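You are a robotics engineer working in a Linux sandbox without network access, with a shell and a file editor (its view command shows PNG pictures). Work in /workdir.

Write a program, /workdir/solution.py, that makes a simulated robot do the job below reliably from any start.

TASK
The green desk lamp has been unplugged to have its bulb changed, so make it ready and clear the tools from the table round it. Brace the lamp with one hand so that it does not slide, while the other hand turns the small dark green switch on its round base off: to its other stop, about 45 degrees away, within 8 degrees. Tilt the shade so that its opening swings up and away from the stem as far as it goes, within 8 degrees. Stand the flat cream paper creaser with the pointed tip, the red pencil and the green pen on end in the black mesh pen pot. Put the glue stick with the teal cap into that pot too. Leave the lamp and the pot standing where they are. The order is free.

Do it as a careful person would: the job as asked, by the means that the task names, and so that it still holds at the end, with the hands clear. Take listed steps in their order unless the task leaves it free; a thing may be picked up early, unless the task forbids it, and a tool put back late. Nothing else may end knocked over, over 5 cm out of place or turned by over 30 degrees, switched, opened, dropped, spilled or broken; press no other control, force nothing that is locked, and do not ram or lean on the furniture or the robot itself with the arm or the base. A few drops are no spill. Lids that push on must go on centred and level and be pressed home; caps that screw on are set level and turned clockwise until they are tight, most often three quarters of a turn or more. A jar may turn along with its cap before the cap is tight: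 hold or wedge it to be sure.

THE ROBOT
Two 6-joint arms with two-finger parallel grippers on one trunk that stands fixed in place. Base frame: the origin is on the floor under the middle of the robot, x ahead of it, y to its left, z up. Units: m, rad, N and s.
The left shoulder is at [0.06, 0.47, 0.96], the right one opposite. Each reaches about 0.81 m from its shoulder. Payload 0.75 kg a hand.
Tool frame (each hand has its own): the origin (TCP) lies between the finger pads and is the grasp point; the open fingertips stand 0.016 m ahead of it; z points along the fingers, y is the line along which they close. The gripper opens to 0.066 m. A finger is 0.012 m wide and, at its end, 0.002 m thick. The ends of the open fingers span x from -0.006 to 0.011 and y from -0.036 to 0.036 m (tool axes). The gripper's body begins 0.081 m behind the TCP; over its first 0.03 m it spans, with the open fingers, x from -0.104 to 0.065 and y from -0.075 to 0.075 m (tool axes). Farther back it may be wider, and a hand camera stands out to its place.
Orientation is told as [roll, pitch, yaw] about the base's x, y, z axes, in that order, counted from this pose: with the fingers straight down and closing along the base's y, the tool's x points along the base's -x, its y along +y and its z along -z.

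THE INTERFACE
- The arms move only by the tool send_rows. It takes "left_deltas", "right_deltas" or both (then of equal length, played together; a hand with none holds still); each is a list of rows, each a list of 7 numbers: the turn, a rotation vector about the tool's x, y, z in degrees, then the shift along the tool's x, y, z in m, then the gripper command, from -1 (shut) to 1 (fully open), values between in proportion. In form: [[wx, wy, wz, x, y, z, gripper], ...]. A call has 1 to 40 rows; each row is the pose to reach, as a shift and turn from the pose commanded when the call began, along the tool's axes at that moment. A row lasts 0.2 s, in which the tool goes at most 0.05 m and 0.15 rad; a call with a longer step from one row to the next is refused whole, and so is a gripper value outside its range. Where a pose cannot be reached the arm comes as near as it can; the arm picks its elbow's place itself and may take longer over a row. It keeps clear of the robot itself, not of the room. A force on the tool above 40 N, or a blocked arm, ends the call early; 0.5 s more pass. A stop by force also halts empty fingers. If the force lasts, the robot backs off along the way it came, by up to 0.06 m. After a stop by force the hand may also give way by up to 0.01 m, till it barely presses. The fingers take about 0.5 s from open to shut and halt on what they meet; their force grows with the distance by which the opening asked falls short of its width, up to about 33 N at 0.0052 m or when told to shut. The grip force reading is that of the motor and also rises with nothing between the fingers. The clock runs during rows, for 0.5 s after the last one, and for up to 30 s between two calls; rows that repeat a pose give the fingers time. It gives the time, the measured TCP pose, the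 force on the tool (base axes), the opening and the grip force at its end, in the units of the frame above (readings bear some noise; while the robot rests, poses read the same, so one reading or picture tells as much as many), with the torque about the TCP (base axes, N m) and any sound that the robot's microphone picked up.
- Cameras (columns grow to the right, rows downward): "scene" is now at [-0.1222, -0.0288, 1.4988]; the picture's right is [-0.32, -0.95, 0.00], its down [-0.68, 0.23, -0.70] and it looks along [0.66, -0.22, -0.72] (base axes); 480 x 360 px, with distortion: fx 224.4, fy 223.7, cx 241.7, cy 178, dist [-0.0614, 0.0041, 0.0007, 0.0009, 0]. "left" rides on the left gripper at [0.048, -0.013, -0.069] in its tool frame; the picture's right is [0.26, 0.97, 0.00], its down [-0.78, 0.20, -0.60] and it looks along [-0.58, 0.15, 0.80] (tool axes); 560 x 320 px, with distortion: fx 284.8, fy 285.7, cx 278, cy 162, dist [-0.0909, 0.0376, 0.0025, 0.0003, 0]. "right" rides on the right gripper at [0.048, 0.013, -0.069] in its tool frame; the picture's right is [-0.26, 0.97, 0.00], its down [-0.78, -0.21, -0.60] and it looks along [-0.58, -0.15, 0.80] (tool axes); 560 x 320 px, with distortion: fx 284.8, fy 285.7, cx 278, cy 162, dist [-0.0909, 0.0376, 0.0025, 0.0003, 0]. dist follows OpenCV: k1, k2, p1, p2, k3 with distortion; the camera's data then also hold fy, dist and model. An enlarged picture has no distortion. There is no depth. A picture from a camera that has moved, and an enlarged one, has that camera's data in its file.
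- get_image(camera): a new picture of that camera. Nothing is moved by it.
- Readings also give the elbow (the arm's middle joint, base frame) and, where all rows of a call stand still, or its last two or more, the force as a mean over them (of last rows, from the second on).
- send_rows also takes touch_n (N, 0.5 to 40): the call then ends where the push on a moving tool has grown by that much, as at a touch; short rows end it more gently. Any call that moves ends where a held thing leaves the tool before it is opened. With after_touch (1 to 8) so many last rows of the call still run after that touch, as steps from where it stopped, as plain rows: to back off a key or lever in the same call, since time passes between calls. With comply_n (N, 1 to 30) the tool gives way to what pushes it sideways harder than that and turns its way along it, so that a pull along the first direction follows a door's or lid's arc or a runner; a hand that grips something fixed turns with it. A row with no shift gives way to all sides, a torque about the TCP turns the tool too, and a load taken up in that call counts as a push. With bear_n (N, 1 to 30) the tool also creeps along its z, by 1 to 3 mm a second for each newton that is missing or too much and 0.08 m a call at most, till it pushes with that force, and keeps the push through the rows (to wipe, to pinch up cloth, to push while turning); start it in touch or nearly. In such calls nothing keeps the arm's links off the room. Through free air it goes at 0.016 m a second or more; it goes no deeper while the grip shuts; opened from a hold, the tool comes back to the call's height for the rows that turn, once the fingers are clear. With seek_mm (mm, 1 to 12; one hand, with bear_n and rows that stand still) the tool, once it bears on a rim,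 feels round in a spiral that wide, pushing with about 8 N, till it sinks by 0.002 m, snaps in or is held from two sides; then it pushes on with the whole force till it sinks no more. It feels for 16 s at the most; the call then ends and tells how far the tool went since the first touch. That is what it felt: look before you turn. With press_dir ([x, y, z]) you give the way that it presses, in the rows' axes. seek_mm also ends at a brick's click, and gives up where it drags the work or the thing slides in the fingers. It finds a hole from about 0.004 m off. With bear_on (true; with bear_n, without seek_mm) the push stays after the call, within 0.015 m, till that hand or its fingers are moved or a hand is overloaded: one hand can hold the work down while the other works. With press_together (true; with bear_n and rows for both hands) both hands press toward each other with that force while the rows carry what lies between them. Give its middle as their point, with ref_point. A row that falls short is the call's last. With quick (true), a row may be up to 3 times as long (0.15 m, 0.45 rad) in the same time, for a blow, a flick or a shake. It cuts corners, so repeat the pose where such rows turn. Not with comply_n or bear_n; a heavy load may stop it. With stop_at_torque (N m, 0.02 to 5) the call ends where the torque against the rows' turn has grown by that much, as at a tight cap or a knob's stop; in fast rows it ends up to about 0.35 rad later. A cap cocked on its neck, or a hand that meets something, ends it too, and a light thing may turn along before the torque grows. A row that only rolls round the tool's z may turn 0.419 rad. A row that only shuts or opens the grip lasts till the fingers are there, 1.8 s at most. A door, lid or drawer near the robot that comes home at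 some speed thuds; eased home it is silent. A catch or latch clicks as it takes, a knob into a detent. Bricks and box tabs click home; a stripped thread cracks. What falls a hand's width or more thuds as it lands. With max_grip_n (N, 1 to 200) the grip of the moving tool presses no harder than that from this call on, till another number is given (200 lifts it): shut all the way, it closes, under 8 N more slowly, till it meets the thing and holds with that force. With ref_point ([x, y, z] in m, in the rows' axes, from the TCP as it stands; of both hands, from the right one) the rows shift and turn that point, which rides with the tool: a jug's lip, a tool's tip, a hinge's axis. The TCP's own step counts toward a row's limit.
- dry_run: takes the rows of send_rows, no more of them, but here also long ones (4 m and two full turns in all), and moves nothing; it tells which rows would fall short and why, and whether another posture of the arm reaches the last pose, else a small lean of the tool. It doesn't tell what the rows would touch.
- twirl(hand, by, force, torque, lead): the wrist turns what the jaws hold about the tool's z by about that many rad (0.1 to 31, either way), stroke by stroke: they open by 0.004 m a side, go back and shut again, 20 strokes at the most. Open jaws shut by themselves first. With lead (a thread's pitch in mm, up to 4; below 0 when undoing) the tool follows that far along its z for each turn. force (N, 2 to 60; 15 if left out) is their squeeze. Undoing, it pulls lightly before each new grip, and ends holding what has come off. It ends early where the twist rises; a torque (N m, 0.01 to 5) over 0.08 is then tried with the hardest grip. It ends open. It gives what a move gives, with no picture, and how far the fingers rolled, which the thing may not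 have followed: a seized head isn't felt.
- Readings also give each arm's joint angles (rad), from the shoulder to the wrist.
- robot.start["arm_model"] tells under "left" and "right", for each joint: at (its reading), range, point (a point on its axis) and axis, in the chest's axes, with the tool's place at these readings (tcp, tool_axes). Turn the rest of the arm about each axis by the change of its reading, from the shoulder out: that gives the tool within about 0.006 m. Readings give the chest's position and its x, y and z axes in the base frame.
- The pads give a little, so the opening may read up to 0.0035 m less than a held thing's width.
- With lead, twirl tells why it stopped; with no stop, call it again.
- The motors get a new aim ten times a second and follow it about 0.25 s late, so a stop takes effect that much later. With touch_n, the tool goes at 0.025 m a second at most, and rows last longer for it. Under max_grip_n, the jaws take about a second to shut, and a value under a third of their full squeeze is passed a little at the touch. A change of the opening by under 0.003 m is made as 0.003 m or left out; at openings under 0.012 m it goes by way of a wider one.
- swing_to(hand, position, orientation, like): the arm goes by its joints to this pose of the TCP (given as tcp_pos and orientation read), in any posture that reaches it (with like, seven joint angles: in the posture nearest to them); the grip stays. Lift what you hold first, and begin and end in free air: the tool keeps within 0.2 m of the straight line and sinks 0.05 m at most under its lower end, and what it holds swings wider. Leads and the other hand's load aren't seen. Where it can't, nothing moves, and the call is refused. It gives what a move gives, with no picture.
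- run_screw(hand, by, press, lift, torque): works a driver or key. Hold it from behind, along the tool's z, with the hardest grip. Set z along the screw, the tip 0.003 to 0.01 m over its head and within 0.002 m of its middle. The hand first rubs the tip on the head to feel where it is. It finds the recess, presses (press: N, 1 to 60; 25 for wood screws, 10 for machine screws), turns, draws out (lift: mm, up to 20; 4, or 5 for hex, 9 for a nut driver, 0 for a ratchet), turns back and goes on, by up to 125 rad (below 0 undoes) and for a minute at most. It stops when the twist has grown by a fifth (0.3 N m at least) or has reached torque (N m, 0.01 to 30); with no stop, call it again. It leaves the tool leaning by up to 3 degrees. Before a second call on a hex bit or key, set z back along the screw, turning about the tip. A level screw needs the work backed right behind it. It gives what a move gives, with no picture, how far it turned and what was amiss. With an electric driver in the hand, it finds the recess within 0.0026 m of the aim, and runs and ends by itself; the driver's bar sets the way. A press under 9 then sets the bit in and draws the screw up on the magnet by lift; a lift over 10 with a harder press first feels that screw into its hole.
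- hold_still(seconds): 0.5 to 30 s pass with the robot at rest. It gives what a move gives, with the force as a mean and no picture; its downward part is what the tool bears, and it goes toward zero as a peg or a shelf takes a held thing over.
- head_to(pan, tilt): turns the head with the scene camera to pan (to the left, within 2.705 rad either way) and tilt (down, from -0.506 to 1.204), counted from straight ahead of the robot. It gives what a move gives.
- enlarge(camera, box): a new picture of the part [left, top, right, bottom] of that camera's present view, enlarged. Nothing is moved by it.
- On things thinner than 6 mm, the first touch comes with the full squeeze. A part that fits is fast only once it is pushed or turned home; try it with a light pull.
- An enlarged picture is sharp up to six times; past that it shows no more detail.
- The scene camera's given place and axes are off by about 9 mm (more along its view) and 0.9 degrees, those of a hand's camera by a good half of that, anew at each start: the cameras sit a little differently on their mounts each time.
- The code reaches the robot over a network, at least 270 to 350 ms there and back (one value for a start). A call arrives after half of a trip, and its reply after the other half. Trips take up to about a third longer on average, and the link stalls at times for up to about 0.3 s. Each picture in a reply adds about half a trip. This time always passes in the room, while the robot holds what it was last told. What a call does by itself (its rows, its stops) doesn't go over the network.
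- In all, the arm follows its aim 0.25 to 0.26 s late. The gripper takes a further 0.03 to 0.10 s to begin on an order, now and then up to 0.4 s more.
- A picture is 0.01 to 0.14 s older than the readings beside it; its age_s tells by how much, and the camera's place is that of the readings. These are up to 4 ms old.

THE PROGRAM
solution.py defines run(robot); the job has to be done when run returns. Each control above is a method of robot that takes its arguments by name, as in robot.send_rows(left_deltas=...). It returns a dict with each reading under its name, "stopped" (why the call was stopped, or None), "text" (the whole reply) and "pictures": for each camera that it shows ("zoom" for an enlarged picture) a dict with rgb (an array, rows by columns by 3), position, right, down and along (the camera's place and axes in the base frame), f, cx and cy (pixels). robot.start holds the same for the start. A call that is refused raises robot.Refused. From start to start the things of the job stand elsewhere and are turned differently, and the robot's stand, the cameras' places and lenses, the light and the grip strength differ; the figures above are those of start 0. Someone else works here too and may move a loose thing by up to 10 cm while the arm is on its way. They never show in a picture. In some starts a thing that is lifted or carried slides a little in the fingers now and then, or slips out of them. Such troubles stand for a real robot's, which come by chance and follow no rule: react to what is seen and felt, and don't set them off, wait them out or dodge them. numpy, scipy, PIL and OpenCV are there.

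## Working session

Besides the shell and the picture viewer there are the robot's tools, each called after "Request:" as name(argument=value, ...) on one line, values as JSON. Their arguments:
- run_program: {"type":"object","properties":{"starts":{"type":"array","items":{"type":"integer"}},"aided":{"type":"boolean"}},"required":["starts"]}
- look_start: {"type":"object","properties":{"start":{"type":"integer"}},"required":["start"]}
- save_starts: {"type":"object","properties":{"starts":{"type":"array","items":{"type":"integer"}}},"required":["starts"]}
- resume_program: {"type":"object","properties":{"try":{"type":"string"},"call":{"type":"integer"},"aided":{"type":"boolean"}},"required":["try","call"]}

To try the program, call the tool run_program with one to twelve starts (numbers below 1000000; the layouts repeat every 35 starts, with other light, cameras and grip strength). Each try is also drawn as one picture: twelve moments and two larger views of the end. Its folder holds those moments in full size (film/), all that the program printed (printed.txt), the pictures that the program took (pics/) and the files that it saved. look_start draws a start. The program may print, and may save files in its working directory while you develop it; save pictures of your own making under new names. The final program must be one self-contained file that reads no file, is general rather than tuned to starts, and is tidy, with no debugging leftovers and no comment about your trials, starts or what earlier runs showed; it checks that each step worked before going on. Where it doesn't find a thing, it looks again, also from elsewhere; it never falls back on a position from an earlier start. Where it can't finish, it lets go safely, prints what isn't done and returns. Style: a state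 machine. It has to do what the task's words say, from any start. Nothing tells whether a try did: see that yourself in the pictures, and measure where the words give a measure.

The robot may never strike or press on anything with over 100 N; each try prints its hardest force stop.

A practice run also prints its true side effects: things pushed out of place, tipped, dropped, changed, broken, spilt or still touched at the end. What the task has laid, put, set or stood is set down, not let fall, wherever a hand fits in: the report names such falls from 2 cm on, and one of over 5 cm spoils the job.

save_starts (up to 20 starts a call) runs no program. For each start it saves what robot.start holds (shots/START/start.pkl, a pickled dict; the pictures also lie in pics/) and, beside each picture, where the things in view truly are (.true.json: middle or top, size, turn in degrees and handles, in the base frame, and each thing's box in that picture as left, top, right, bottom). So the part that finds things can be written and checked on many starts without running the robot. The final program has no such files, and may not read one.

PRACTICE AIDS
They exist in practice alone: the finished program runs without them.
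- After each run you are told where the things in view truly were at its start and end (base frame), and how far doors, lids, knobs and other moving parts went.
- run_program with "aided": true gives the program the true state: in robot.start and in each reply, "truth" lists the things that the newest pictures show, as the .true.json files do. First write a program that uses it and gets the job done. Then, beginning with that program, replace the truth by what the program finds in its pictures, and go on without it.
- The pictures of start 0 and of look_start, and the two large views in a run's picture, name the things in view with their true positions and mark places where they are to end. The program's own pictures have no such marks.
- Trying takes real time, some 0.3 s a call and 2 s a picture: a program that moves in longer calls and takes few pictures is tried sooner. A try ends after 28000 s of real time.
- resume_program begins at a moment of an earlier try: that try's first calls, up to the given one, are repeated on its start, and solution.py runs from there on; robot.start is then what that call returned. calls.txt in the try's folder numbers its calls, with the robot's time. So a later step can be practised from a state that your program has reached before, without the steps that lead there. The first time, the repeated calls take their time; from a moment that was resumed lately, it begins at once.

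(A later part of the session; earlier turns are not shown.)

```bash
cd /workdir && cat src/60_plans.py
```

```text
# ---------------------------------------------------------------- planning the steps

ATTITUDES = np.r_[leaning(0.0, 0.0, np.radians(np.arange(0, 360, 15))),
                  leaning(*np.radians(combinations(np.arange(0, 360, 15), np.arange(15, 106, 15), np.arange(0, 360, 22.5))))]
# The shut fingers' ends, finely, for working out where they touch a thing.
PUSHER = np.array([(3.5 - 0.08 * depth + way * (3 - 0.09 * depth), 0, 16 - depth, 1.6 + 0.38 * depth)
                   for depth in np.arange(1.5, 28, 2.5) for way in (-1, 1)]) / 1000
# Where along the part to push, how far the aim may be off, how far to go past the stop,
# and pairs of an offset along the hinge and how far the fingers reach past the aim.
PUSHES = {"switch": (0.029, 0.0035, np.radians(7), [(0, 0.002), (0, 0.011)]),
          "shade": (0.085, 0.007, np.radians(4), [(offset, 0.002) for offset in (-0.03, -0.015, 0, 0.015, 0.03)])}
# How far back the hand waits, and by how much the fingers are wider than a thing when they come and when they go.
HOVER, COMING, GOING = 0.055, 0.026, 0.014


class Plan(SimpleNamespace):
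    """A way for one arm: at least the arm, joint angles q of its main poses, and its merit."""


def best_plans(arm, q, merits, count=1, **more):
    """The best few ways that differ from each other."""
    order, plans = np.argsort(-merits)[:np.isfinite(merits).sum()], []
    while len(order) and len(plans) < count:
        k = order[0]
        plans.append(Plan(arm=arm, q=q[k], merit=merits[k], **{name: values[k] for name, values in more.items()}))
        order = order[travel(q[order, -1], q[k, -1]) > 0.06]
    return plans


def best_of(plans, failure):
    if not plans:
        raise Trouble(failure)
    return max(plans, key=lambda plan: plan.merit)


def hand_for(grip, centre, tool_axes):
    """The hand's pose that has a tool at this pose, raised if the fingertips would be in the table."""
    axes = tool_axes @ np.swapaxes(grip[1], -1, -2)
    tcp = centre - np.einsum("...ij,...j->...i", axes, grip[0])
    lowest = tcp[..., 2] + (axes[..., 2, :] @ FINGERTIP_CORNERS.T).min(-1)
    return tcp + np.multiply.outer(np.maximum(TABLE - lowest, 0), UP), axes


class Desk:
    """What is known of the things on the table, and the plans that follow from it."""

    def __init__(self, rig):
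        self.rig, self.arms = rig, list(rig.arms.values())
        self.lamp, self.pot, self.tools = Lamp(), Pot(), the_tools()
        self.table, self.clutter = None, None

    def other(self, arm):
        return self.arms[1 - self.arms.index(arm)]

    def tool_cones(self, place, but=None):
        return [cone for tool in self.tools if tool.place == place and tool is not but for cone in tool.cones()]

    def space(self, arm, opening=None, tool=None, grip=None, lamp=None, targets=(), touching=False):
        """The room for an arm. A tool is left out of it, and is carried if its pose in the grip is given.

        If touching, the fingertips and that tool may touch the table; they may always touch the targets.
        """
        hand = hand_balls(arm.side, arm.opening() if opening is None else opening)
        carried = hand if grip is None else np.r_[hand, tool.balls(*grip)]
        obstacles = solids((self.lamp.cones() if lamp is None else lamp) + self.tool_cones("table", tool))
        obstacles += [self.pot.wall_distance, platform_distance, self.other(arm).distance()] + [table_distance] * (not touching)
        doubts = solids(self.tool_cones("pot", tool))
        doubts += [self.clutter.distance if self.clutter else lambda points: points[..., 2] - TABLE - Clutter.HEIGHT]
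        working = np.r_[hand[:, 2] > -0.015, np.ones(len(carried) - len(hand), bool)]
        return Space(arm.side, carried, obstacles, solids(targets) + [table_distance] * touching, doubts, working)

    def plan_look(self, arm, target, distance, direction):
        """A posture from which the hand's camera sees a point, about along a direction."""
        position, lens_axes = self.rig.calibration.camera_in_tool(arm.side)
        rays = ATTITUDES @ lens_axes @ unit([0.0, -0.2, 1])
        tcps = target - distance * rays - ATTITUDES @ position
        strain = travel(inverse(arm.side, tcps, ATTITUDES)[0], HOME)
        q, merits = judge(arm.side, tcps[:, None], ATTITUDES[:, None], [self.space(arm)], 5 * rays @ unit(direction) - strain, 400)
        return best_of(best_plans(arm, q, merits), "there is no place to look from")

    def hidden(self, arm, q, points):
        """The share of these points that the arm in each posture hides from the scene camera."""
        centres, radii = arm_balls(arm.side, q, body_balls(arm.side))
        offsets = centres - self.rig.table.position
        along = offsets @ unit(points - self.rig.table.position).T
        return (length(offsets)[..., None] ** 2 - along ** 2 < radii[:, None] ** 2).any(1).mean(1)

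    # The lamp

    def brace_plans(self, arm, part):
        """Ways to take the stem between the fingers, out of the part's way: low for the switch, high for the shade."""
        origin, lamp_axes = self.lamp.frame()
        heights, towards, tilt, roll = combinations(np.arange(0.08, 0.24, 0.025), np.radians(np.arange(0, 360, 12)),
                                                    np.radians([50, 60, 70, 80, 90]), [0, np.pi])
        stem = np.stack([np.interp(1000 * heights, Lamp.STEM[:, 2], column) for column in Lamp.STEM.T], -1) / 1000
        axes = leaning(towards, tilt, roll)
        tcps = origin + stem @ lamp_axes.T - axes @ [0.0035, 0, 0.002]
        tcps = np.stack([tcps - back * axes[..., 2] for back in (HOVER, HOVER / 2, 0)], 1)
        swept = [cone for angle in np.linspace(0, self.lamp.angles[part], 3, endpoint=False) for cone in self.lamp.part_cones(part, angle)]
        space = self.space(arm, 0.045, lamp=self.lamp.cones() + swept)
        q, merits = judge(arm.side, tcps, axes[:, None], [space] * 3, {"switch": -6, "shade": 8}[part] * heights)
        return best_plans(arm, q, merits, 40, tcps=tcps, axes=axes)

    def touch_points(self, part, angle, axes, offsets, overlaps):
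        """TCPs at which shut fingers, coming from behind, just touch a part at an angle; and the way they push."""
        pivot, part_axes = self.lamp.part_frame(part, angle)
        hinge = self.lamp.frame()[1] @ Lamp.HINGES[part][1]
        way = unit(np.cross(part_axes[:, 2], hinge))
        aims = pivot + PUSHES[part][0] * part_axes[:, 2] + offsets @ [hinge, np.cross(hinge, way)]
        tcps = aims - axes @ FINGERTIP + overlaps[:, None] * axes[..., 2] - 0.08 * way
        tips, surfaces = PUSHER[:, :3] @ np.swapaxes(axes, 1, 2), solids(self.lamp.part_cones(part, angle))
        for _ in range(12):
            gap = np.min([surface(tcps[:, None] + tips) - PUSHER[:, 3] for surface in surfaces], (0, 2))
            tcps = tcps + gap[:, None] * way
        return tcps, way

    def push_path(self, part, axes, offsets, overlaps, count):
        """TCPs from a hover to just behind a part, and on with it to its stop."""
        angles = np.linspace(self.lamp.angles[part], -PUSHES[part][2], count)
        touches, ways = zip(*[self.touch_points(part, angle, axes, offsets, overlaps) for angle in angles])
        behind = touches[0] - 2 * PUSHES[part][1] * ways[0]
        return np.stack([behind - HOVER * axes[..., 2], behind, *touches], 1), angles

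    def push_plans(self, arm, part):
        """Ways to push a part to its stop that meet it squarely and forgive a small error of aim."""
        reach, error, _, aims = PUSHES[part]
        pivot, part_axes = self.lamp.part_frame(part)
        attitudes = ATTITUDES[inverse(arm.side, pivot + reach * part_axes[:, 2], ATTITUDES)[1] > -0.15]
        attitude, aim = combinations(np.arange(len(attitudes)), np.arange(len(aims)))
        axes, offsets, overlaps = attitudes[attitude], np.array(aims)[aim] * [1, 0], np.array(aims)[aim, 1]
        tcps, angles = self.push_path(part, axes, offsets, overlaps, 3)
        rest = self.lamp.base_cones() + self.lamp.stem_cones() + self.lamp.part_cones("shade" if part == "switch" else "switch")
        spaces = [self.space(arm, 0.0, lamp=rest, targets=self.lamp.part_cones(part, angle)) for angle in np.r_[angles[[0, 0]], angles]]
        q, merits = judge(arm.side, tcps, axes[:, None], spaces, most=4000)
        alive = np.flatnonzero(np.isfinite(merits))
        slopes = []
        for k, angle in enumerate(angles):
            for miss in error * np.array([(1, 0), (-1, 0), (0, 1), (0, -1)]):
                moved, way = self.touch_points(part, angle, axes[alive], offsets[alive] + miss, overlaps[alive])
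                slopes.append(np.abs((moved - tcps[alive, k + 2]) @ way) / error)
        merits[alive] -= np.where(np.max(slopes, 0) < 2, 1.5 * np.max(slopes, 0) + 2.5 * np.mean(slopes, 0), np.inf)
        return best_plans(arm, q, merits, 25, axes=axes, offsets=offsets, overlaps=overlaps)

    def plan_braced_push(self, part):
        """A way for one arm to hold the lamp and one for the other to push the part."""
        pairs = []
        for arm in self.arms:
            holder = self.other(arm)
            pushes = self.push_plans(arm, part)
            for brace in self.brace_plans(holder, part) if pushes else []:
                centres, radii = arm_balls(holder.side, brace.q[-1:], hand_balls(holder.side, 0.012))
                for push in pushes:
                    balls = arm_balls(arm.side, push.q, hand_balls(arm.side, 0.0))
                    gap = (balls_distance(centres[0], radii, balls[0]) - balls[1]).min() - 0.012
                    if gap > LEAST_GAP:
                        pairs.append(Plan(brace=brace, push=push, merit=0.6 * brace.merit + push.merit + merit(1.0, gap)))
        return best_of(pairs, f"the hands can't get at the {part} together")

    # The tools

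    def grips(self, tool):
        """Poses in the hand that a tool can be taken with as it stands or lies, and a bonus for each."""
        centre, axes = (part[0] for part in tool.resting(np.zeros((1, 3)), tool.upright()))
        if tool.upright():
            towards, tilt, roll = combinations(np.radians(np.arange(0, 360, 15)), np.radians([0, 15, 30]), [0, np.pi])
            hand_axes = leaning(towards, tilt, roll)
            tcps = centre + tool.holds.max() * UP - hand_axes @ [0.0035, 0, 0.008]
        else:
            hold, tilt, roll = combinations(tool.holds, np.radians([-45, -30, -15, 0, 15, 30, 45]), [0, np.pi])
            hand_axes = leaning(0 * tilt, tilt, roll)
            tcps = centre + np.outer(hold, [1, 0, 0]) - hand_axes @ PADS
            tcps[:, 2] = TABLE + max(0.0, tool.thickness / 2 - 0.007) - (hand_axes[:, 2] @ FINGERTIP_CORNERS.T).min(1)
        return relative(tcps, hand_axes, centre, axes), -0.5 * np.abs(tilt)

    def table_ways(self, arm, tool, grip, centre, tool_axes, bonus):
        """Ways from a hover down to a tool on the table and up with it, for many grips or for many poses."""
        tcps, axes = hand_for(grip, centre, tool_axes)
        tcps = np.stack([tcps - HOVER * axes[..., 2], tcps - HOVER / 2 * axes[..., 2], tcps, tcps + 0.03 * UP, tcps + 0.06 * UP], 1)
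        spaces = [self.space(arm, tool.width + COMING, tool, touching=True)] * 3 + [self.space(arm, tool.width, tool)] * 2
        return judge(arm.side, tcps, axes[:, None], spaces, bonus)

    def insert_plans(self, arm, tool, grip, finely=False, drop=0.005, near=None):
        """The best way to lower a held tool into the pot, the end that is farther from the fingers first."""
        down = grip[1][:, 0] * np.sign((grip[0] - PADS) @ grip[1][:, 0])
        foot = grip[0] + tool.length / 2 * down
        places = np.r_[ring(0, 0.018, 12), ring(0, 0.009, 6), [np.zeros(3)]] if finely else np.r_[ring(0, 0.018, 4), [np.zeros(3)]]
        leans = np.r_[[np.eye(3)], turn(ring(0, 0.16, 6))] if finely else np.eye(3)[None]
        place, lean, spin = combinations(np.arange(len(places)), np.arange(len(leans)), np.radians(np.arange(0, 360, 15)))
        axes = leans[lean] @ about_z(spin) @ Rotation.align_vectors(-UP, down)[0].as_matrix()
        feet, upward = self.pot.centre + places[place] + (Pot.FLOOR + drop) * UP, leans[lean][..., 2]
        tcps = (feet - axes @ foot)[:, None] + np.array([Pot.HEIGHT + 0.022, 0.08, 0.04, 0])[:, None] * upward[:, None]
        tcps = np.concatenate([tcps, tcps[:, -1:], tcps[:, -1:] + 0.04 * unit(UP - axes[:, None, :, 2])], 1)
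        hovers = inverse(arm.side, tcps[:, 0], axes)[0]
        bonus = -1.5 * self.hidden(arm, hovers, np.concatenate([ring(self.pot.centre + z * UP, Pot.RADIUS, 4) for z in (0, 0.08, 0.16)]))
        if tool.stands:
            bonus += 30 * length(places[place]) - 0.5 * (lean > 0)
        else:
            bonus += 2 * (upward * axes[..., 2])[:, :2].sum(1)
        if near is not None:
            bonus -= 6 * travel(hovers, near)
        spaces = [self.space(arm, tool.width, tool, grip, touching=True)] * 4 + [self.space(arm, tool.width + GOING, tool)] * 2
        q, merits = judge(arm.side, tcps, axes[:, None], spaces, bonus, 1200)
        return best_plans(arm, q, merits - 30 * drop, tcps=tcps, axes=axes, feet=feet, upward=upward)

    def gentlest_insert(self, arm, tool, grip, **options):
        """Ways into the pot that set the tool on its floor, or else as near to it as the fingers can get."""
        for drop in (0.005, 0.017, 0.035)[:1 + 2 * tool.stands]:
            plans = self.insert_plans(arm, tool, grip, drop=drop, **options)
            if plans:
                break
        return plans

    def free_poses(self, tool):
        """Poses for a tool on bare wood, away from the edge and from the other things, with a bonus for each."""
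        trials = np.array(combinations(np.arange(0.24, 0.66, 0.025), np.arange(-0.4, 0.42, 0.025), np.radians(np.arange(0, 360, 20)))).T
        centres, axes = tool.resting(trials, tool.upright())
        points = centres[:, None] + np.linspace(-0.5, 0.5, 7)[:, None] * tool.length * axes[:, None, :, 0]
        own = View(self.table.picture, self.table.position, self.table.axes).hide([cone_corners(*cone, 0.008) for cone in tool.cones()])
        bare = cv2.morphologyEx((self.table.wood | (own.clear == 0)).astype(np.uint8), cv2.MORPH_CLOSE, np.ones((7, 7), np.uint8))
        cells = self.table.cell(points)
        room = PIXEL * cv2.distanceTransform(bare, cv2.DIST_L2, 3)[cells[..., 0], cells[..., 1]]
        others = solids(self.lamp.cones() + self.pot.cones() + self.tool_cones("table", tool))
        room = np.min([room] + [distance(points) for distance in others], (0, 2)) - tool.width / 2
        return centres[room > 0.015], axes[room > 0.015], 25 * np.minimum(room[room > 0.015], 0.05) - 1.25

    def plan_put_down(self, arm, tool, grip, takers=()):
        """A way to lay a held tool down: nearby, or where one of the takers (arm, grip, merit) can go on with it."""
        centres, axes, bonus = self.free_poses(tool)
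        if takers:
            bonus = bonus + np.max([self.table_ways(taker, tool, its_grip, centres, axes, bonus)[1] + worth - bonus
                                    for taker, its_grip, worth in takers], 0)
        else:
            bonus = bonus - 5 * length(centres - arm.pose()[0])
        q, merits = self.table_ways(arm, tool, grip, centres, axes, bonus)
        return best_plans(arm, q, merits, centre=centres, tool_axes=axes)

    def plan_grasp(self, tool):
        """A grasp from which the tool can go into the pot; its takers are those who do that if this arm can't."""
        (grip_centres, grip_axes), bonus = self.grips(tool)
        grips = list(zip(grip_centres, grip_axes))
        direct, grasps, takers = [], [], []
        for arm in self.arms:
            known = {}
            worth = np.full(len(grips), -np.inf)
            for k, grip in enumerate(grips if length(self.pot.centre - shoulder(arm.side)) < 0.85 else []):
                key = tuple(np.round(np.r_[500 * grip[0], 20 * grip[1][:, 0]]).astype(int))
                if key not in known:
                    known[key] = max([plan.merit for plan in self.gentlest_insert(arm, tool, grip)], default=-np.inf)
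                worth[k] = known[key]
            q, merits = self.table_ways(arm, tool, (grip_centres, grip_axes), tool.centre, tool.axes, bonus)
            direct += best_plans(arm, q, merits + worth, grip=grips, takers=[()] * len(grips))
            grasps += best_plans(arm, q, merits, 3, grip=grips)
            takers += [(arm, grips[k], worth[k] + bonus[k]) for k in np.argsort(-worth - bonus)[:3] if np.isfinite(worth[k])]
        if takers and max([plan.merit for plan in direct], default=0) < 3:
            for grasp in grasps:
                direct += [Plan(**dict(vars(grasp), takers=takers, merit=min(grasp.merit, 3) + put.merit - 7.5))
                           for put in self.plan_put_down(grasp.arm, tool, grasp.grip, takers)]
        return best_of(direct, f"there is no way to get the {tool.name} into the pot")
```

```bash
cd /workdir && cat src/70_job.py dev/rec.py dev/snap.py
```

```text
# ---------------------------------------------------------------- the job

class Job:
    """The state machine. Each state is a method that returns the next state, or None at the end."""

    ATTEMPTS, CLOSE_ENOUGH = 7, np.radians(4.5)

    def __init__(self, robot):
        self.rig = Rig(robot)
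        self.desk = Desk(self.rig)
        self.lamp, self.pot, self.arms = self.desk.lamp, self.desk.pot, self.desk.arms
        self.tools = {tool.name: tool for tool in self.desk.tools}
        # The glue stick goes first: it stands near the lamp and is easily knocked over.
        self.attempts = dict.fromkeys(["glue stick", "switch", "shade", "pen", "paper creaser", "pencil"], 0)
        self.task, self.plan, self.grasp, self.setbacks = None, None, None, 0

    def run(self):
        state = self.calibrate
        while state:
            try:
                state = state()
            except Trouble as trouble:
                print(f"Setback in {state.__name__}: {trouble}.")
                self.setbacks += 1
                state = self.recover if self.setbacks < 6 else self.give_up if self.setbacks == 6 else self.report

    @property
    def tool(self):
        return self.tools.get(self.task)

    def done(self, task):
        return self.tools[task].place == "pot" if task in self.tools else self.lamp.angles[task] < self.CLOSE_ENOUGH

    # Moves and looks that several states use

    def go(self, arm, q, space=None, speed=0.25):
        """Move through free air."""
        arm.follow((space or self.desk.space(arm)).route(arm.joints(), q), speed)

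    def carry(self, q):
        arm = self.grasp.arm
        self.go(arm, q, self.desk.space(arm, None, self.tool, self.grasp.grip), 0.18)

    def withdraw(self, arm):
        """Let go, and take the hand away from what it worked on and out of the scene camera's view."""
        if arm.holds():
            arm.set_opening(arm.opening() + GOING)
        arm.back_off()
        if travel(arm.joints(), HOME) > 0.05:
            self.go(arm, HOME)

    def look(self, arm, target, distance, direction):
        if arm.opening() < MAX_OPENING - 0.01:
            arm.set_opening(MAX_OPENING)
        self.go(arm, self.desk.plan_look(arm, np.array(target), distance, direction).q[0])
        if not self.rig.calibration.matches[arm.side]:
            self.rig.calibration.fit_fingertips(arm.side, self.rig.picture(arm.name))
        return self.rig.hand_look(arm)

    def look_round(self, find):
        """Look with the hands' cameras from one place after another, till find(views) succeeds."""
        for arm in self.arms:
            places = ((0.4, 0.35, 0.2), (0.4, 0.08, 0.0), (0.62, 0.15, 0.3))
            found = any(find([self.look(arm, (x, y * arm.side, TABLE), 0.36 if self.lamp.found else 0.58, (ahead, -0.4 * arm.side, -1))])
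                        for x, y, ahead in places)
            self.withdraw(arm)
            if found:
                return True
        return False

    def pot_close_up(self):
        return self.rig.close_up([ring(self.pot.centre, 0.14), ring(self.pot.centre + 0.2 * UP, 0.08)])

    def shade_close_up(self):
        return self.rig.close_up(ring(self.lamp.part_frame("shade")[0] - 0.05 * UP, 0.15))

    def base_close_up(self):
        return self.rig.close_up(ring(self.lamp.frame()[0] + 0.02 * UP, 0.11))

    def locate(self, tool, table_views, pot_views):
        """Decide from the pictures whether a tool is on the table or in the pot. Tells whether it was seen."""
        outside = tool.sight_on_table(table_views)
        plain = outside.clarity > 0.4 and outside.seen > 0.5 and length((outside.centre - self.pot.centre)[:2]) > Pot.RADIUS
        if plain and tool.place == "table" and outside.clarity > 0.6:
            inside = None
        else:
            inside = tool.sight_in_pot(pot_views, self.pot)
        if plain and (inside is None or outside.clarity > max(inside.clarity, 0.6 * (tool.place == "pot"))):
            tool.put("table", outside.centre, outside.axes)
        elif inside.clarity > (0.1 if tool.place == "pot" else 0.3):
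            tool.put("pot", inside.centre, inside.axes)
        else:
            tool.place = "pot" if tool.place == "pot" else None
            return False
        return True

    def survey(self, hand_views=()):
        """Find the lamp, the pot and the tools again; both hands are out of the way."""
        table = self.desk.table = TableMap(self.rig.tiles([0.17, 0.72], [-0.5, 0.0, 0.5]))
        views = [table, *hand_views]
        if not (self.lamp.found and self.lamp.track(views)):
            views_of_lamp = views + [self.rig.calibration.scene_view(self.rig.overview)]
            if not self.lamp.find(views_of_lamp) and not self.look_round(lambda more: self.lamp.find(more + views_of_lamp)):
                raise Trouble("the lamp is not to be seen")
        if not self.pot.find(views):
            self.pot.found = False
            if not self.pot.find(views) and not self.look_round(lambda more: self.pot.find(more + views)):
                raise Trouble("the pot is not to be seen")
        self.lamp.measure("shade", [self.shade_close_up()], 0.005)
        pot_views = [self.pot_close_up(), *hand_views]
        for tool in self.desk.tools:
            self.locate(tool, [table], pot_views)

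    def sight_lamp(self, arm, part):
        """Look at the lamp from close by. Gives the views, and by how much it seems shifted to that hand."""
        before = self.lamp.place.copy()
        hand = self.rig.hand_look(arm)
        base = self.base_close_up()
        if not self.lamp.track([base] + [hand] * (part == "switch")) or length((self.lamp.place - before)[:2]) > 0.012:
            raise Trouble("the lamp has been moved")
        return [base, hand], self.lamp.offset(hand, 0.002 if part == "switch" else 0.005)

    def sight_grip(self, more_points=np.zeros((0, 3))):
        """See how the tool lies in the fingers now. Gives the views."""
        arm, tool = self.grasp.arm, self.tool
        if not arm.holds():
            raise Trouble(f"the {tool.name} is no longer in the fingers")
        hand = self.rig.hand_look(arm)
        tcp, axes = arm.pose()
        views = [self.rig.close_up(np.r_[ring(tcp + axes @ self.grasp.grip[0], 0.13), more_points]), hand]
        found = tool.sight_in_grip(views, tcp, axes, self.grasp.grip)
        if found.clarity > 0.25 and found.seen > 0.25:
            self.grasp.grip = relative(tcp, axes, found.centre, found.axes)
        return views

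    # States: getting ready and choosing

    def calibrate(self):
        for arm in self.arms:
            arm.follow([arm.joints(), HOME], free=False)
            arm.anchor()
        self.rig.map_table()
        self.survey()
        looks, base = [], self.lamp.frame()[0]
        for arm in self.arms:
            for target, direction in (((0.36, 0.32 * arm.side, TABLE), (0.15, 0, -1)),
                                      (base + (0, 0.07 * arm.side, 0), (-0.1, -0.8 * arm.side, -1)),
                                      (base + (-0.07, 0.05 * arm.side, 0), (0.7, -0.2 * arm.side, -1))):
                looks.append((self.look(arm, target, 0.3, direction), arm.side, arm.read_joints(), self.rig.calibration.play[arm.side]))
            self.withdraw(arm)
        if not all(self.rig.calibration.matches.values()):
            raise Trouble("a hand's pictures don't match the table")
        views = [View(view.picture, *self.rig.calibration.hand_pose(side, q, play=play), view.clear) for view, side, q, play in looks]
        self.survey(views)
        known = self.lamp.cones() + self.pot.cones() + self.desk.tool_cones("table")
        self.desk.clutter = Clutter([self.desk.table] + views, known, self.lamp.frame()[0])
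        return self.choose

    def review(self):
        for arm in self.arms:
            self.withdraw(arm)
        self.survey()
        return self.choose

    def choose(self):
        """Take the next task in order; one that keeps failing lets the others go first."""
        left = [task for task, count in self.attempts.items() if count < self.ATTEMPTS and not self.done(task)]
        if not left:
            return self.report
        self.task, self.setbacks = min(left, key=lambda task: self.attempts[task] // 3), 0
        self.attempts[self.task] += 1
        if self.tool is None:
            return self.brace
        return self.reach if self.tool.place else self.search

    def search(self):
        tool = self.tool
        if not self.look_round(lambda views: self.locate(tool, views, views)):
            self.attempts[self.task] += 2
            raise Trouble(f"the {tool.name} is not to be seen")
        return self.reach if tool.place == "table" else self.choose

    # States: the lamp

    def brace(self):
        self.plan = self.desk.plan_braced_push(self.task)
        brace, planned = self.plan.brace, self.lamp.frame()[0]
        arm = brace.arm
        arm.set_opening(0.045)
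        self.go(arm, brace.q[0])
        shift = self.sight_lamp(arm, "switch")[1] + self.lamp.frame()[0] - planned
        arm.way_out = [-HOVER * brace.axes[:, 2]]
        arm.line(brace.tcps[-1] + shift, brace.axes, settle=True)
        arm.set_opening(0.0)
        if not 0.005 < arm.opening() < 0.018:
            raise Trouble("the fingers missed the stem")
        return self.push

    def push(self):
        push, arm = self.plan.push, self.plan.push.arm
        arm.set_opening(0.0)
        self.go(arm, push.q[0])
        shift = self.sight_lamp(arm, self.task)[1]
        tcps = self.desk.push_path(self.task, push.axes[None], push.offsets[None], push.overlaps[None], 5)[0][0] + shift
        q = solve_line(arm.side, tcps, push.axes)[0]
        arm.way_out = [-HOVER * push.axes[:, 2]]
        arm.line(tcps[1], push.axes, settle=True)
        arm.way_out.insert(0, 2.5 * PUSHES[self.task][1] * unit(tcps[2] - tcps[-1]))
        arm.press_along(np.r_[q[3:], q[-1:]])
        arm.back_off()
        return self.check_part

    def check_part(self):
        arm = self.plan.push.arm
        if self.task == "switch":
            self.lamp.measure("switch", self.sight_lamp(arm, "switch")[0], 0.002)
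        else:
            self.lamp.measure("shade", [self.rig.hand_look(arm), self.shade_close_up()], 0.005)
        self.withdraw(arm)
        return self.review

    # States: the tools

    def reach(self):
        tool = self.tool
        self.grasp = self.desk.plan_grasp(tool)
        arm = self.grasp.arm
        arm.set_opening(tool.width + COMING)
        self.go(arm, self.grasp.q[0])
        hand = self.rig.hand_look(arm)
        found = tool.sight_nearby([hand, hand, self.rig.close_up(ring(tool.centre, 0.13))])
        if found.clarity < 0.45 or length(found.centre - tool.centre) > 0.015:
            raise Trouble(f"the {tool.name} is not where it was")
        tool.put("table", found.centre, found.axes)
        return self.take

    def take(self):
        tool, arm = self.tool, self.grasp.arm
        tcp, axes = hand_for(self.grasp.grip, tool.centre, tool.axes)
        arm.way_out = [-HOVER * axes[:, 2]]
        arm.line(tcp - 0.008 * axes[:, 2] + 0.002 * UP, axes, settle=True)
        arm.line(tcp - 0.002 * UP * (tool.thickness < 0.012), axes, 0.03, free=False)
        arm.set_opening(0.0)
        if not tool.thickness - 0.005 < arm.opening() < tool.width + 0.004 or not arm.holds():
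            raise Trouble(f"the fingers missed the {tool.name}")
        tool.place, arm.way_out = "hand", [0.06 * UP]
        arm.back_off()
        self.sight_grip()
        return self.put_down if self.grasp.takers else self.aim

    def aim(self):
        """Bring the tool over the pot, and keep correcting till both are seen where the plan has them."""
        tool, arm, near = self.tool, self.grasp.arm, None
        for _ in range(5):
            self.plan = best_of(self.desk.gentlest_insert(arm, tool, self.grasp.grip, finely=True, near=near),
                                f"there is no way into the pot with the {tool.name}")
            pot, grip, near = self.pot.centre, self.grasp.grip, self.plan.q[0]
            self.carry(near)
            if not self.pot.find(self.sight_grip(ring(self.pot.centre, 0.14))):
                raise Trouble("the pot is not to be seen")
            slid = length(tool.balls(*grip) - tool.balls(*self.grasp.grip)).max()
            if length(self.pot.centre - pot) < 0.008 and slid < 0.008:
                foot = self.plan.axes.T @ (self.plan.feet - self.plan.tcps[3])
                moved = self.grasp.grip[0] + self.grasp.grip[1] @ grip[1].T @ (foot - grip[0]) - foot
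                self.plan.tcps = self.plan.tcps + self.pot.centre - pot - self.plan.axes @ moved
                return self.insert
        raise Trouble(f"the {tool.name} doesn't stay over the pot")

    def insert(self):
        tool, arm, plan = self.tool, self.grasp.arm, self.plan
        arm.line(plan.tcps[0] - 0.01 * plan.upward, plan.axes, settle=True)
        arm.way_out = [plan.tcps[0] - plan.tcps[3]]
        arm.line(plan.tcps[3], plan.axes, 0.06, free=False)
        tcp, axes = arm.pose()
        tool.put("pot", tcp + axes @ self.grasp.grip[0], axes @ self.grasp.grip[1])
        arm.way_out = [plan.tcps[5] - plan.tcps[4], 0.04 * UP]
        arm.set_opening(tool.width + GOING)
        arm.back_off()
        return self.check_pot

    def check_pot(self):
        arm = self.grasp.arm
        self.withdraw(arm)
        view = self.look(self.arms[0], self.pot.centre + 0.08 * UP, 0.27, (0, -0.35, -1))
        self.withdraw(self.arms[0])
        self.survey([view])
        return self.choose

    def put_down(self):
        tool, arm, takers = self.tool, self.grasp.arm, self.grasp.takers
        self.grasp.takers = ()
        plan = best_of(self.desk.plan_put_down(arm, tool, self.grasp.grip, takers), f"there is no room to lay the {tool.name} down")
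        self.carry(plan.q[-1])
        self.sight_grip()
        tcp, axes = hand_for(self.grasp.grip, plan.centre, plan.tool_axes)
        arm.line(tcp + 0.015 * UP, axes, settle=True)
        arm.way_out = [0.06 * UP]
        arm.line(tcp, axes, 0.03, free=False)
        tool.put("table", plan.centre, plan.tool_axes)
        arm.way_out = [-HOVER * axes[:, 2]]
        arm.set_opening(tool.width + GOING)
        return self.review

    # States: setbacks and the end

    def recover(self):
        """Set down what is held, come clear of everything and look afresh."""
        self.rig.call("hold_still", seconds=1.0)
        if self.tool and self.tool.place == "hand":
            if self.grasp.arm.holds():
                self.grasp.arm.back_off()
                return self.put_down
            self.tool.place = None
        return self.review if self.desk.clutter else self.calibrate

    def give_up(self):
        for arm in self.arms:
            if self.tool and self.tool.place == "hand" and arm is self.grasp.arm:
                tcp, axes = arm.pose()
                lowest = (tcp + self.tool.balls(*self.grasp.grip)[:, :3] @ axes.T)[:, 2].min()
                arm.line(tcp - (lowest - TABLE - self.tool.thickness / 2) * UP, speed=0.04, free=False)
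                self.tool.place, arm.way_out = None, [0.08 * UP]
            self.withdraw(arm)
        return self.report

    def report(self):
        undone = [f"the {task} is not {'in the pot' if task in self.tools else 'at its stop'}" for task in self.attempts if not self.done(task)]
        print("Not done: " + "; ".join(undone) + "." if undone else "The job is done.")


def run(robot):
    Job(robot).run()


# ---- development recorder
import pickle, time, traceback
LOG, TRUTH, NOTES, SNAP = [], {}, [], []
def note(*a):
    s = ' '.join(np.array2string(x, precision=3, suppress_small=True) if isinstance(x, np.ndarray) else (f'{x:.2f}' if isinstance(x, float) else str(x)) for x in a)
    NOTES.append('#%d ' % len(LOG) + s)
def mm(v): return str(np.round(np.array(v) * 1000).astype(int).tolist()).replace(' ', '')
def tru(name):
    t = TRUTH.get(name.replace('paper creaser', 'bone folder').replace('switch', 'lamp switch').replace('shade', 'lamp shade'), {})
    return t['now'] if 'now' in t else f"T{mm(t['centre'])} y{t['yaw']:.0f} t{t['tilt']}" if t else ''
def wrapm(cls, name, after):
    f = getattr(cls, name)
    def g(self, *a, **k):
        r = f(self, *a, **k); after(self, r, *a, **k); return r
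    g.__name__ = name; setattr(cls, name, g)
_call = Rig.call
def _logged(self, control, **kw):
    r = _call(self, control, **kw)
    for t in r.get('truth', []): TRUTH[t['name']] = t
    keep = dict(r)
    if 'pictures' in keep: keep['pictures'] = {c: dict(p, rgb=cv2.imencode('.png', p['rgb'])[1]) for c, p in keep['pictures'].items()}
    LOG.append(dict(control=control, kw=kw, reply=keep, state={k: v for k, v in self.state.items() if k not in ('pictures', 'text', 'truth')},
                    cal=(self.calibration.state.copy(), {k: v.copy() for k, v in self.calibration.play.items()})))
    for p in r.get('pictures', {}).values(): p['call'] = len(LOG)
    if r.get('stopped'): note('STOPPED', r['stopped'])
    return r
Rig.call = _logged
_reg = Calibration.register
def _register(self, side, q, *a):
    b = forward(side, q + self.joint_errors(side, q))[0]; ok = _reg(self, side, q, *a)
    note('  look', side, ok, mm(forward(side, q + self.joint_errors(side, q))[0] - b)); return ok
Calibration.register = _register
wrapm(Arm, 'follow', lambda s, r, w, *a, **k: note('   ', s.name[0], mm(s.pose()[0]), 'miss', mm(s.pose()[0] - forward(s.side, np.array(w)[-1])[0]), 'F%.0f' % length(s.rig.state[s.name + '_ft_force']), 'n%d' % len(w)))
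wrapm(Arm, 'set_opening', lambda s, r, o: note('   ', s.name[0], 'open', round(o, 3), s.opening()))
def vs(views): return [(v.picture.get('call'), v.position, v.axes, cv2.imencode('.png', v.clear)[1], None if 'call' in v.picture else dict(v.picture, rgb=cv2.imencode('.jpg', v.rgb)[1])) for v in views]
def seen(kind):
    def f(s, r, views, *a):
        if hasattr(r, 'centre'):
            note(' ', kind, s.name, 'c%.2f s%.2f' % (r.clarity, r.seen), mm(r.centre), r.axes[:, 0].round(2), r.values if kind in ('grip', 'near') else '', tru(s.name))
            SNAP.append(dict(call=len(LOG), kind=kind, name=s.name, views=vs(views), found=vars(r), args=[getattr(x, 'centre', x) for x in a]))
    return f
for n, k in (('sight_on_table', 'table'), ('sight_nearby', 'near'), ('sight_in_grip', 'grip'), ('sight_in_pot', 'inpot')): wrapm(Tool, n, seen(k))
def _pot(s, r, views):
    note('  pot', r, mm(s.centre), np.array(evidence(views, s.OUTLINE, s.centre, np.eye(3))), tru('pen pot'))
    SNAP.append(dict(call=len(LOG), kind='pot', name='pot', views=vs(views), found=dict(centre=s.centre, axes=np.eye(3))))
wrapm(Pot, 'find', _pot)
def _meas(s, r, part, views, spread):
    note('  measure', part, r, float(np.degrees(s.angles[part])), tru(part))
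    SNAP.append(dict(call=len(LOG), kind='part', name=part, views=vs(views), found=dict(zip(('centre', 'axes'), s.part_frame(part))), place=s.place))
wrapm(Lamp, 'measure', _meas)
wrapm(Lamp, 'track', lambda s, r, v: note('  lamp', r, mm(s.place[:2]), float(np.degrees(s.place[2]) + 90), tru('green desk lamp')))
wrapm(Lamp, 'offset', lambda s, r, *a: note('  offset', mm(r)))
def att(a, q):
    z = forward(a.side, q)[1][:, 2]; return f"{a.name[0]} az{np.degrees(bearing(z)):.0f} t{np.degrees(np.arccos(np.clip(-z[2], -1, 1))):.0f}"
wrapm(Desk, 'plan_grasp', lambda s, r, t: note('  grasp', att(r.arm, r.q[2]), r.merit, 'relay' * bool(r.takers), mm(r.grip[0])))
wrapm(Desk, 'plan_braced_push', lambda s, r, p: note('  push', att(r.push.arm, r.push.q[2]), r.push.merit, r.push.offsets, 'brace', att(r.brace.arm, r.brace.q[2]), r.brace.merit, mm(r.brace.tcps[-1])))
wrapm(Desk, 'gentlest_insert', lambda s, r, arm, *a, **k: k and r and note('  insert', att(arm, r[0].q[3]), r[0].merit, mm(r[0].feet - s.pot.centre), r[0].upward))
def _state(name):
    f = getattr(Job, name)
    def g(self):
        note('==', name, self.task, 't%.0f' % self.rig.state['clock'], 'cpu%.0f' % time.process_time())
        try: return f(self)
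        except Trouble as e: note('!!', e); raise
    g.__name__ = name; setattr(Job, name, g)
for n in 'calibrate review choose search brace push check_part reach take aim insert check_pot put_down recover give_up report'.split(): _state(n)
def run(robot):
    job = Job(robot)
    try: job.run()
    finally:
        open('notes.txt', 'w').write('\n'.join(NOTES) + '\n')
        pickle.dump(dict(log=LOG, snap=SNAP, start=robot.start, cal=job.rig.calibration.__dict__, truth=TRUTH, overview=job.rig.overview,
                         clutter=job.desk.clutter and np.argwhere(job.desk.clutter.taken)), open('log.pkl', 'wb'))
from off import *
def pic(D,call):
    p=list(D['log'][call-1]['reply']['pictures'].values())[0]; return dict(p,rgb=cv2.imdecode(p['rgb'],1))
def views(D,s):
    return [View(pic(D,c) if c else dict(p,rgb=cv2.imdecode(p['rgb'],1)),pos,ax,cv2.imdecode(cl,0)) for c,pos,ax,cl,p in s['views']]
def truth_at(D,call,name):
    name=name.replace('paper creaser','bone folder').replace('pot','pen pot')
    for e in D['log'][call-1:max(call-4,0):-1]:
        for t in e['reply'].get('truth',[]):
            if t['name']==name: return t
TOOLS={t.name:t for t in the_tools()}
def outline_of(s): return Pot.OUTLINE if s['kind']=='pot' else Lamp.OUTLINES[s['name']] if s['kind']=='part' else TOOLS[s['name']].outline
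def tile(v,outline,c,a,size=.13,out=320,more=None):
    im=(255*(v.rgb[...,::-1]/255.)**.6).astype(np.uint8); im[v.clear==0]=im[v.clear==0]*[1,.8,.8]+[0,0,0]
    im=draw(v,outline,c,a,im)
    if more: im=draw(v,outline,*more,im,col=(255,255,0))
    if v.size[0]==560: return cv2.resize(im,(out,out*320//560),interpolation=cv2.INTER_AREA)
    return crop(im,v,c,size,out)
def show(items,size=.13,cols=4,out=320):
    ims=[]
    for r,call,kind,*name in items:
        D,cal=load(r); s=[s for s in D['snap'] if s['call']==call and s['kind']==kind and (not name or s['name']==name[0])][0]
        V=views(D,s); V=[v for k,v in enumerate(V) if k==0 or s['views'][k][0]!=s['views'][k-1][0]]
        for v in V[:2]:
            im=tile(v,outline_of(s),s['found']['centre'],s['found']['axes'],size,out); cv2.putText(im,f"{r[9:]} #{call}",(3,14),0,.5,(0,255,255),1); ims.append(im)
    mont(ims,'/workdir/v/a.png',cols)
```

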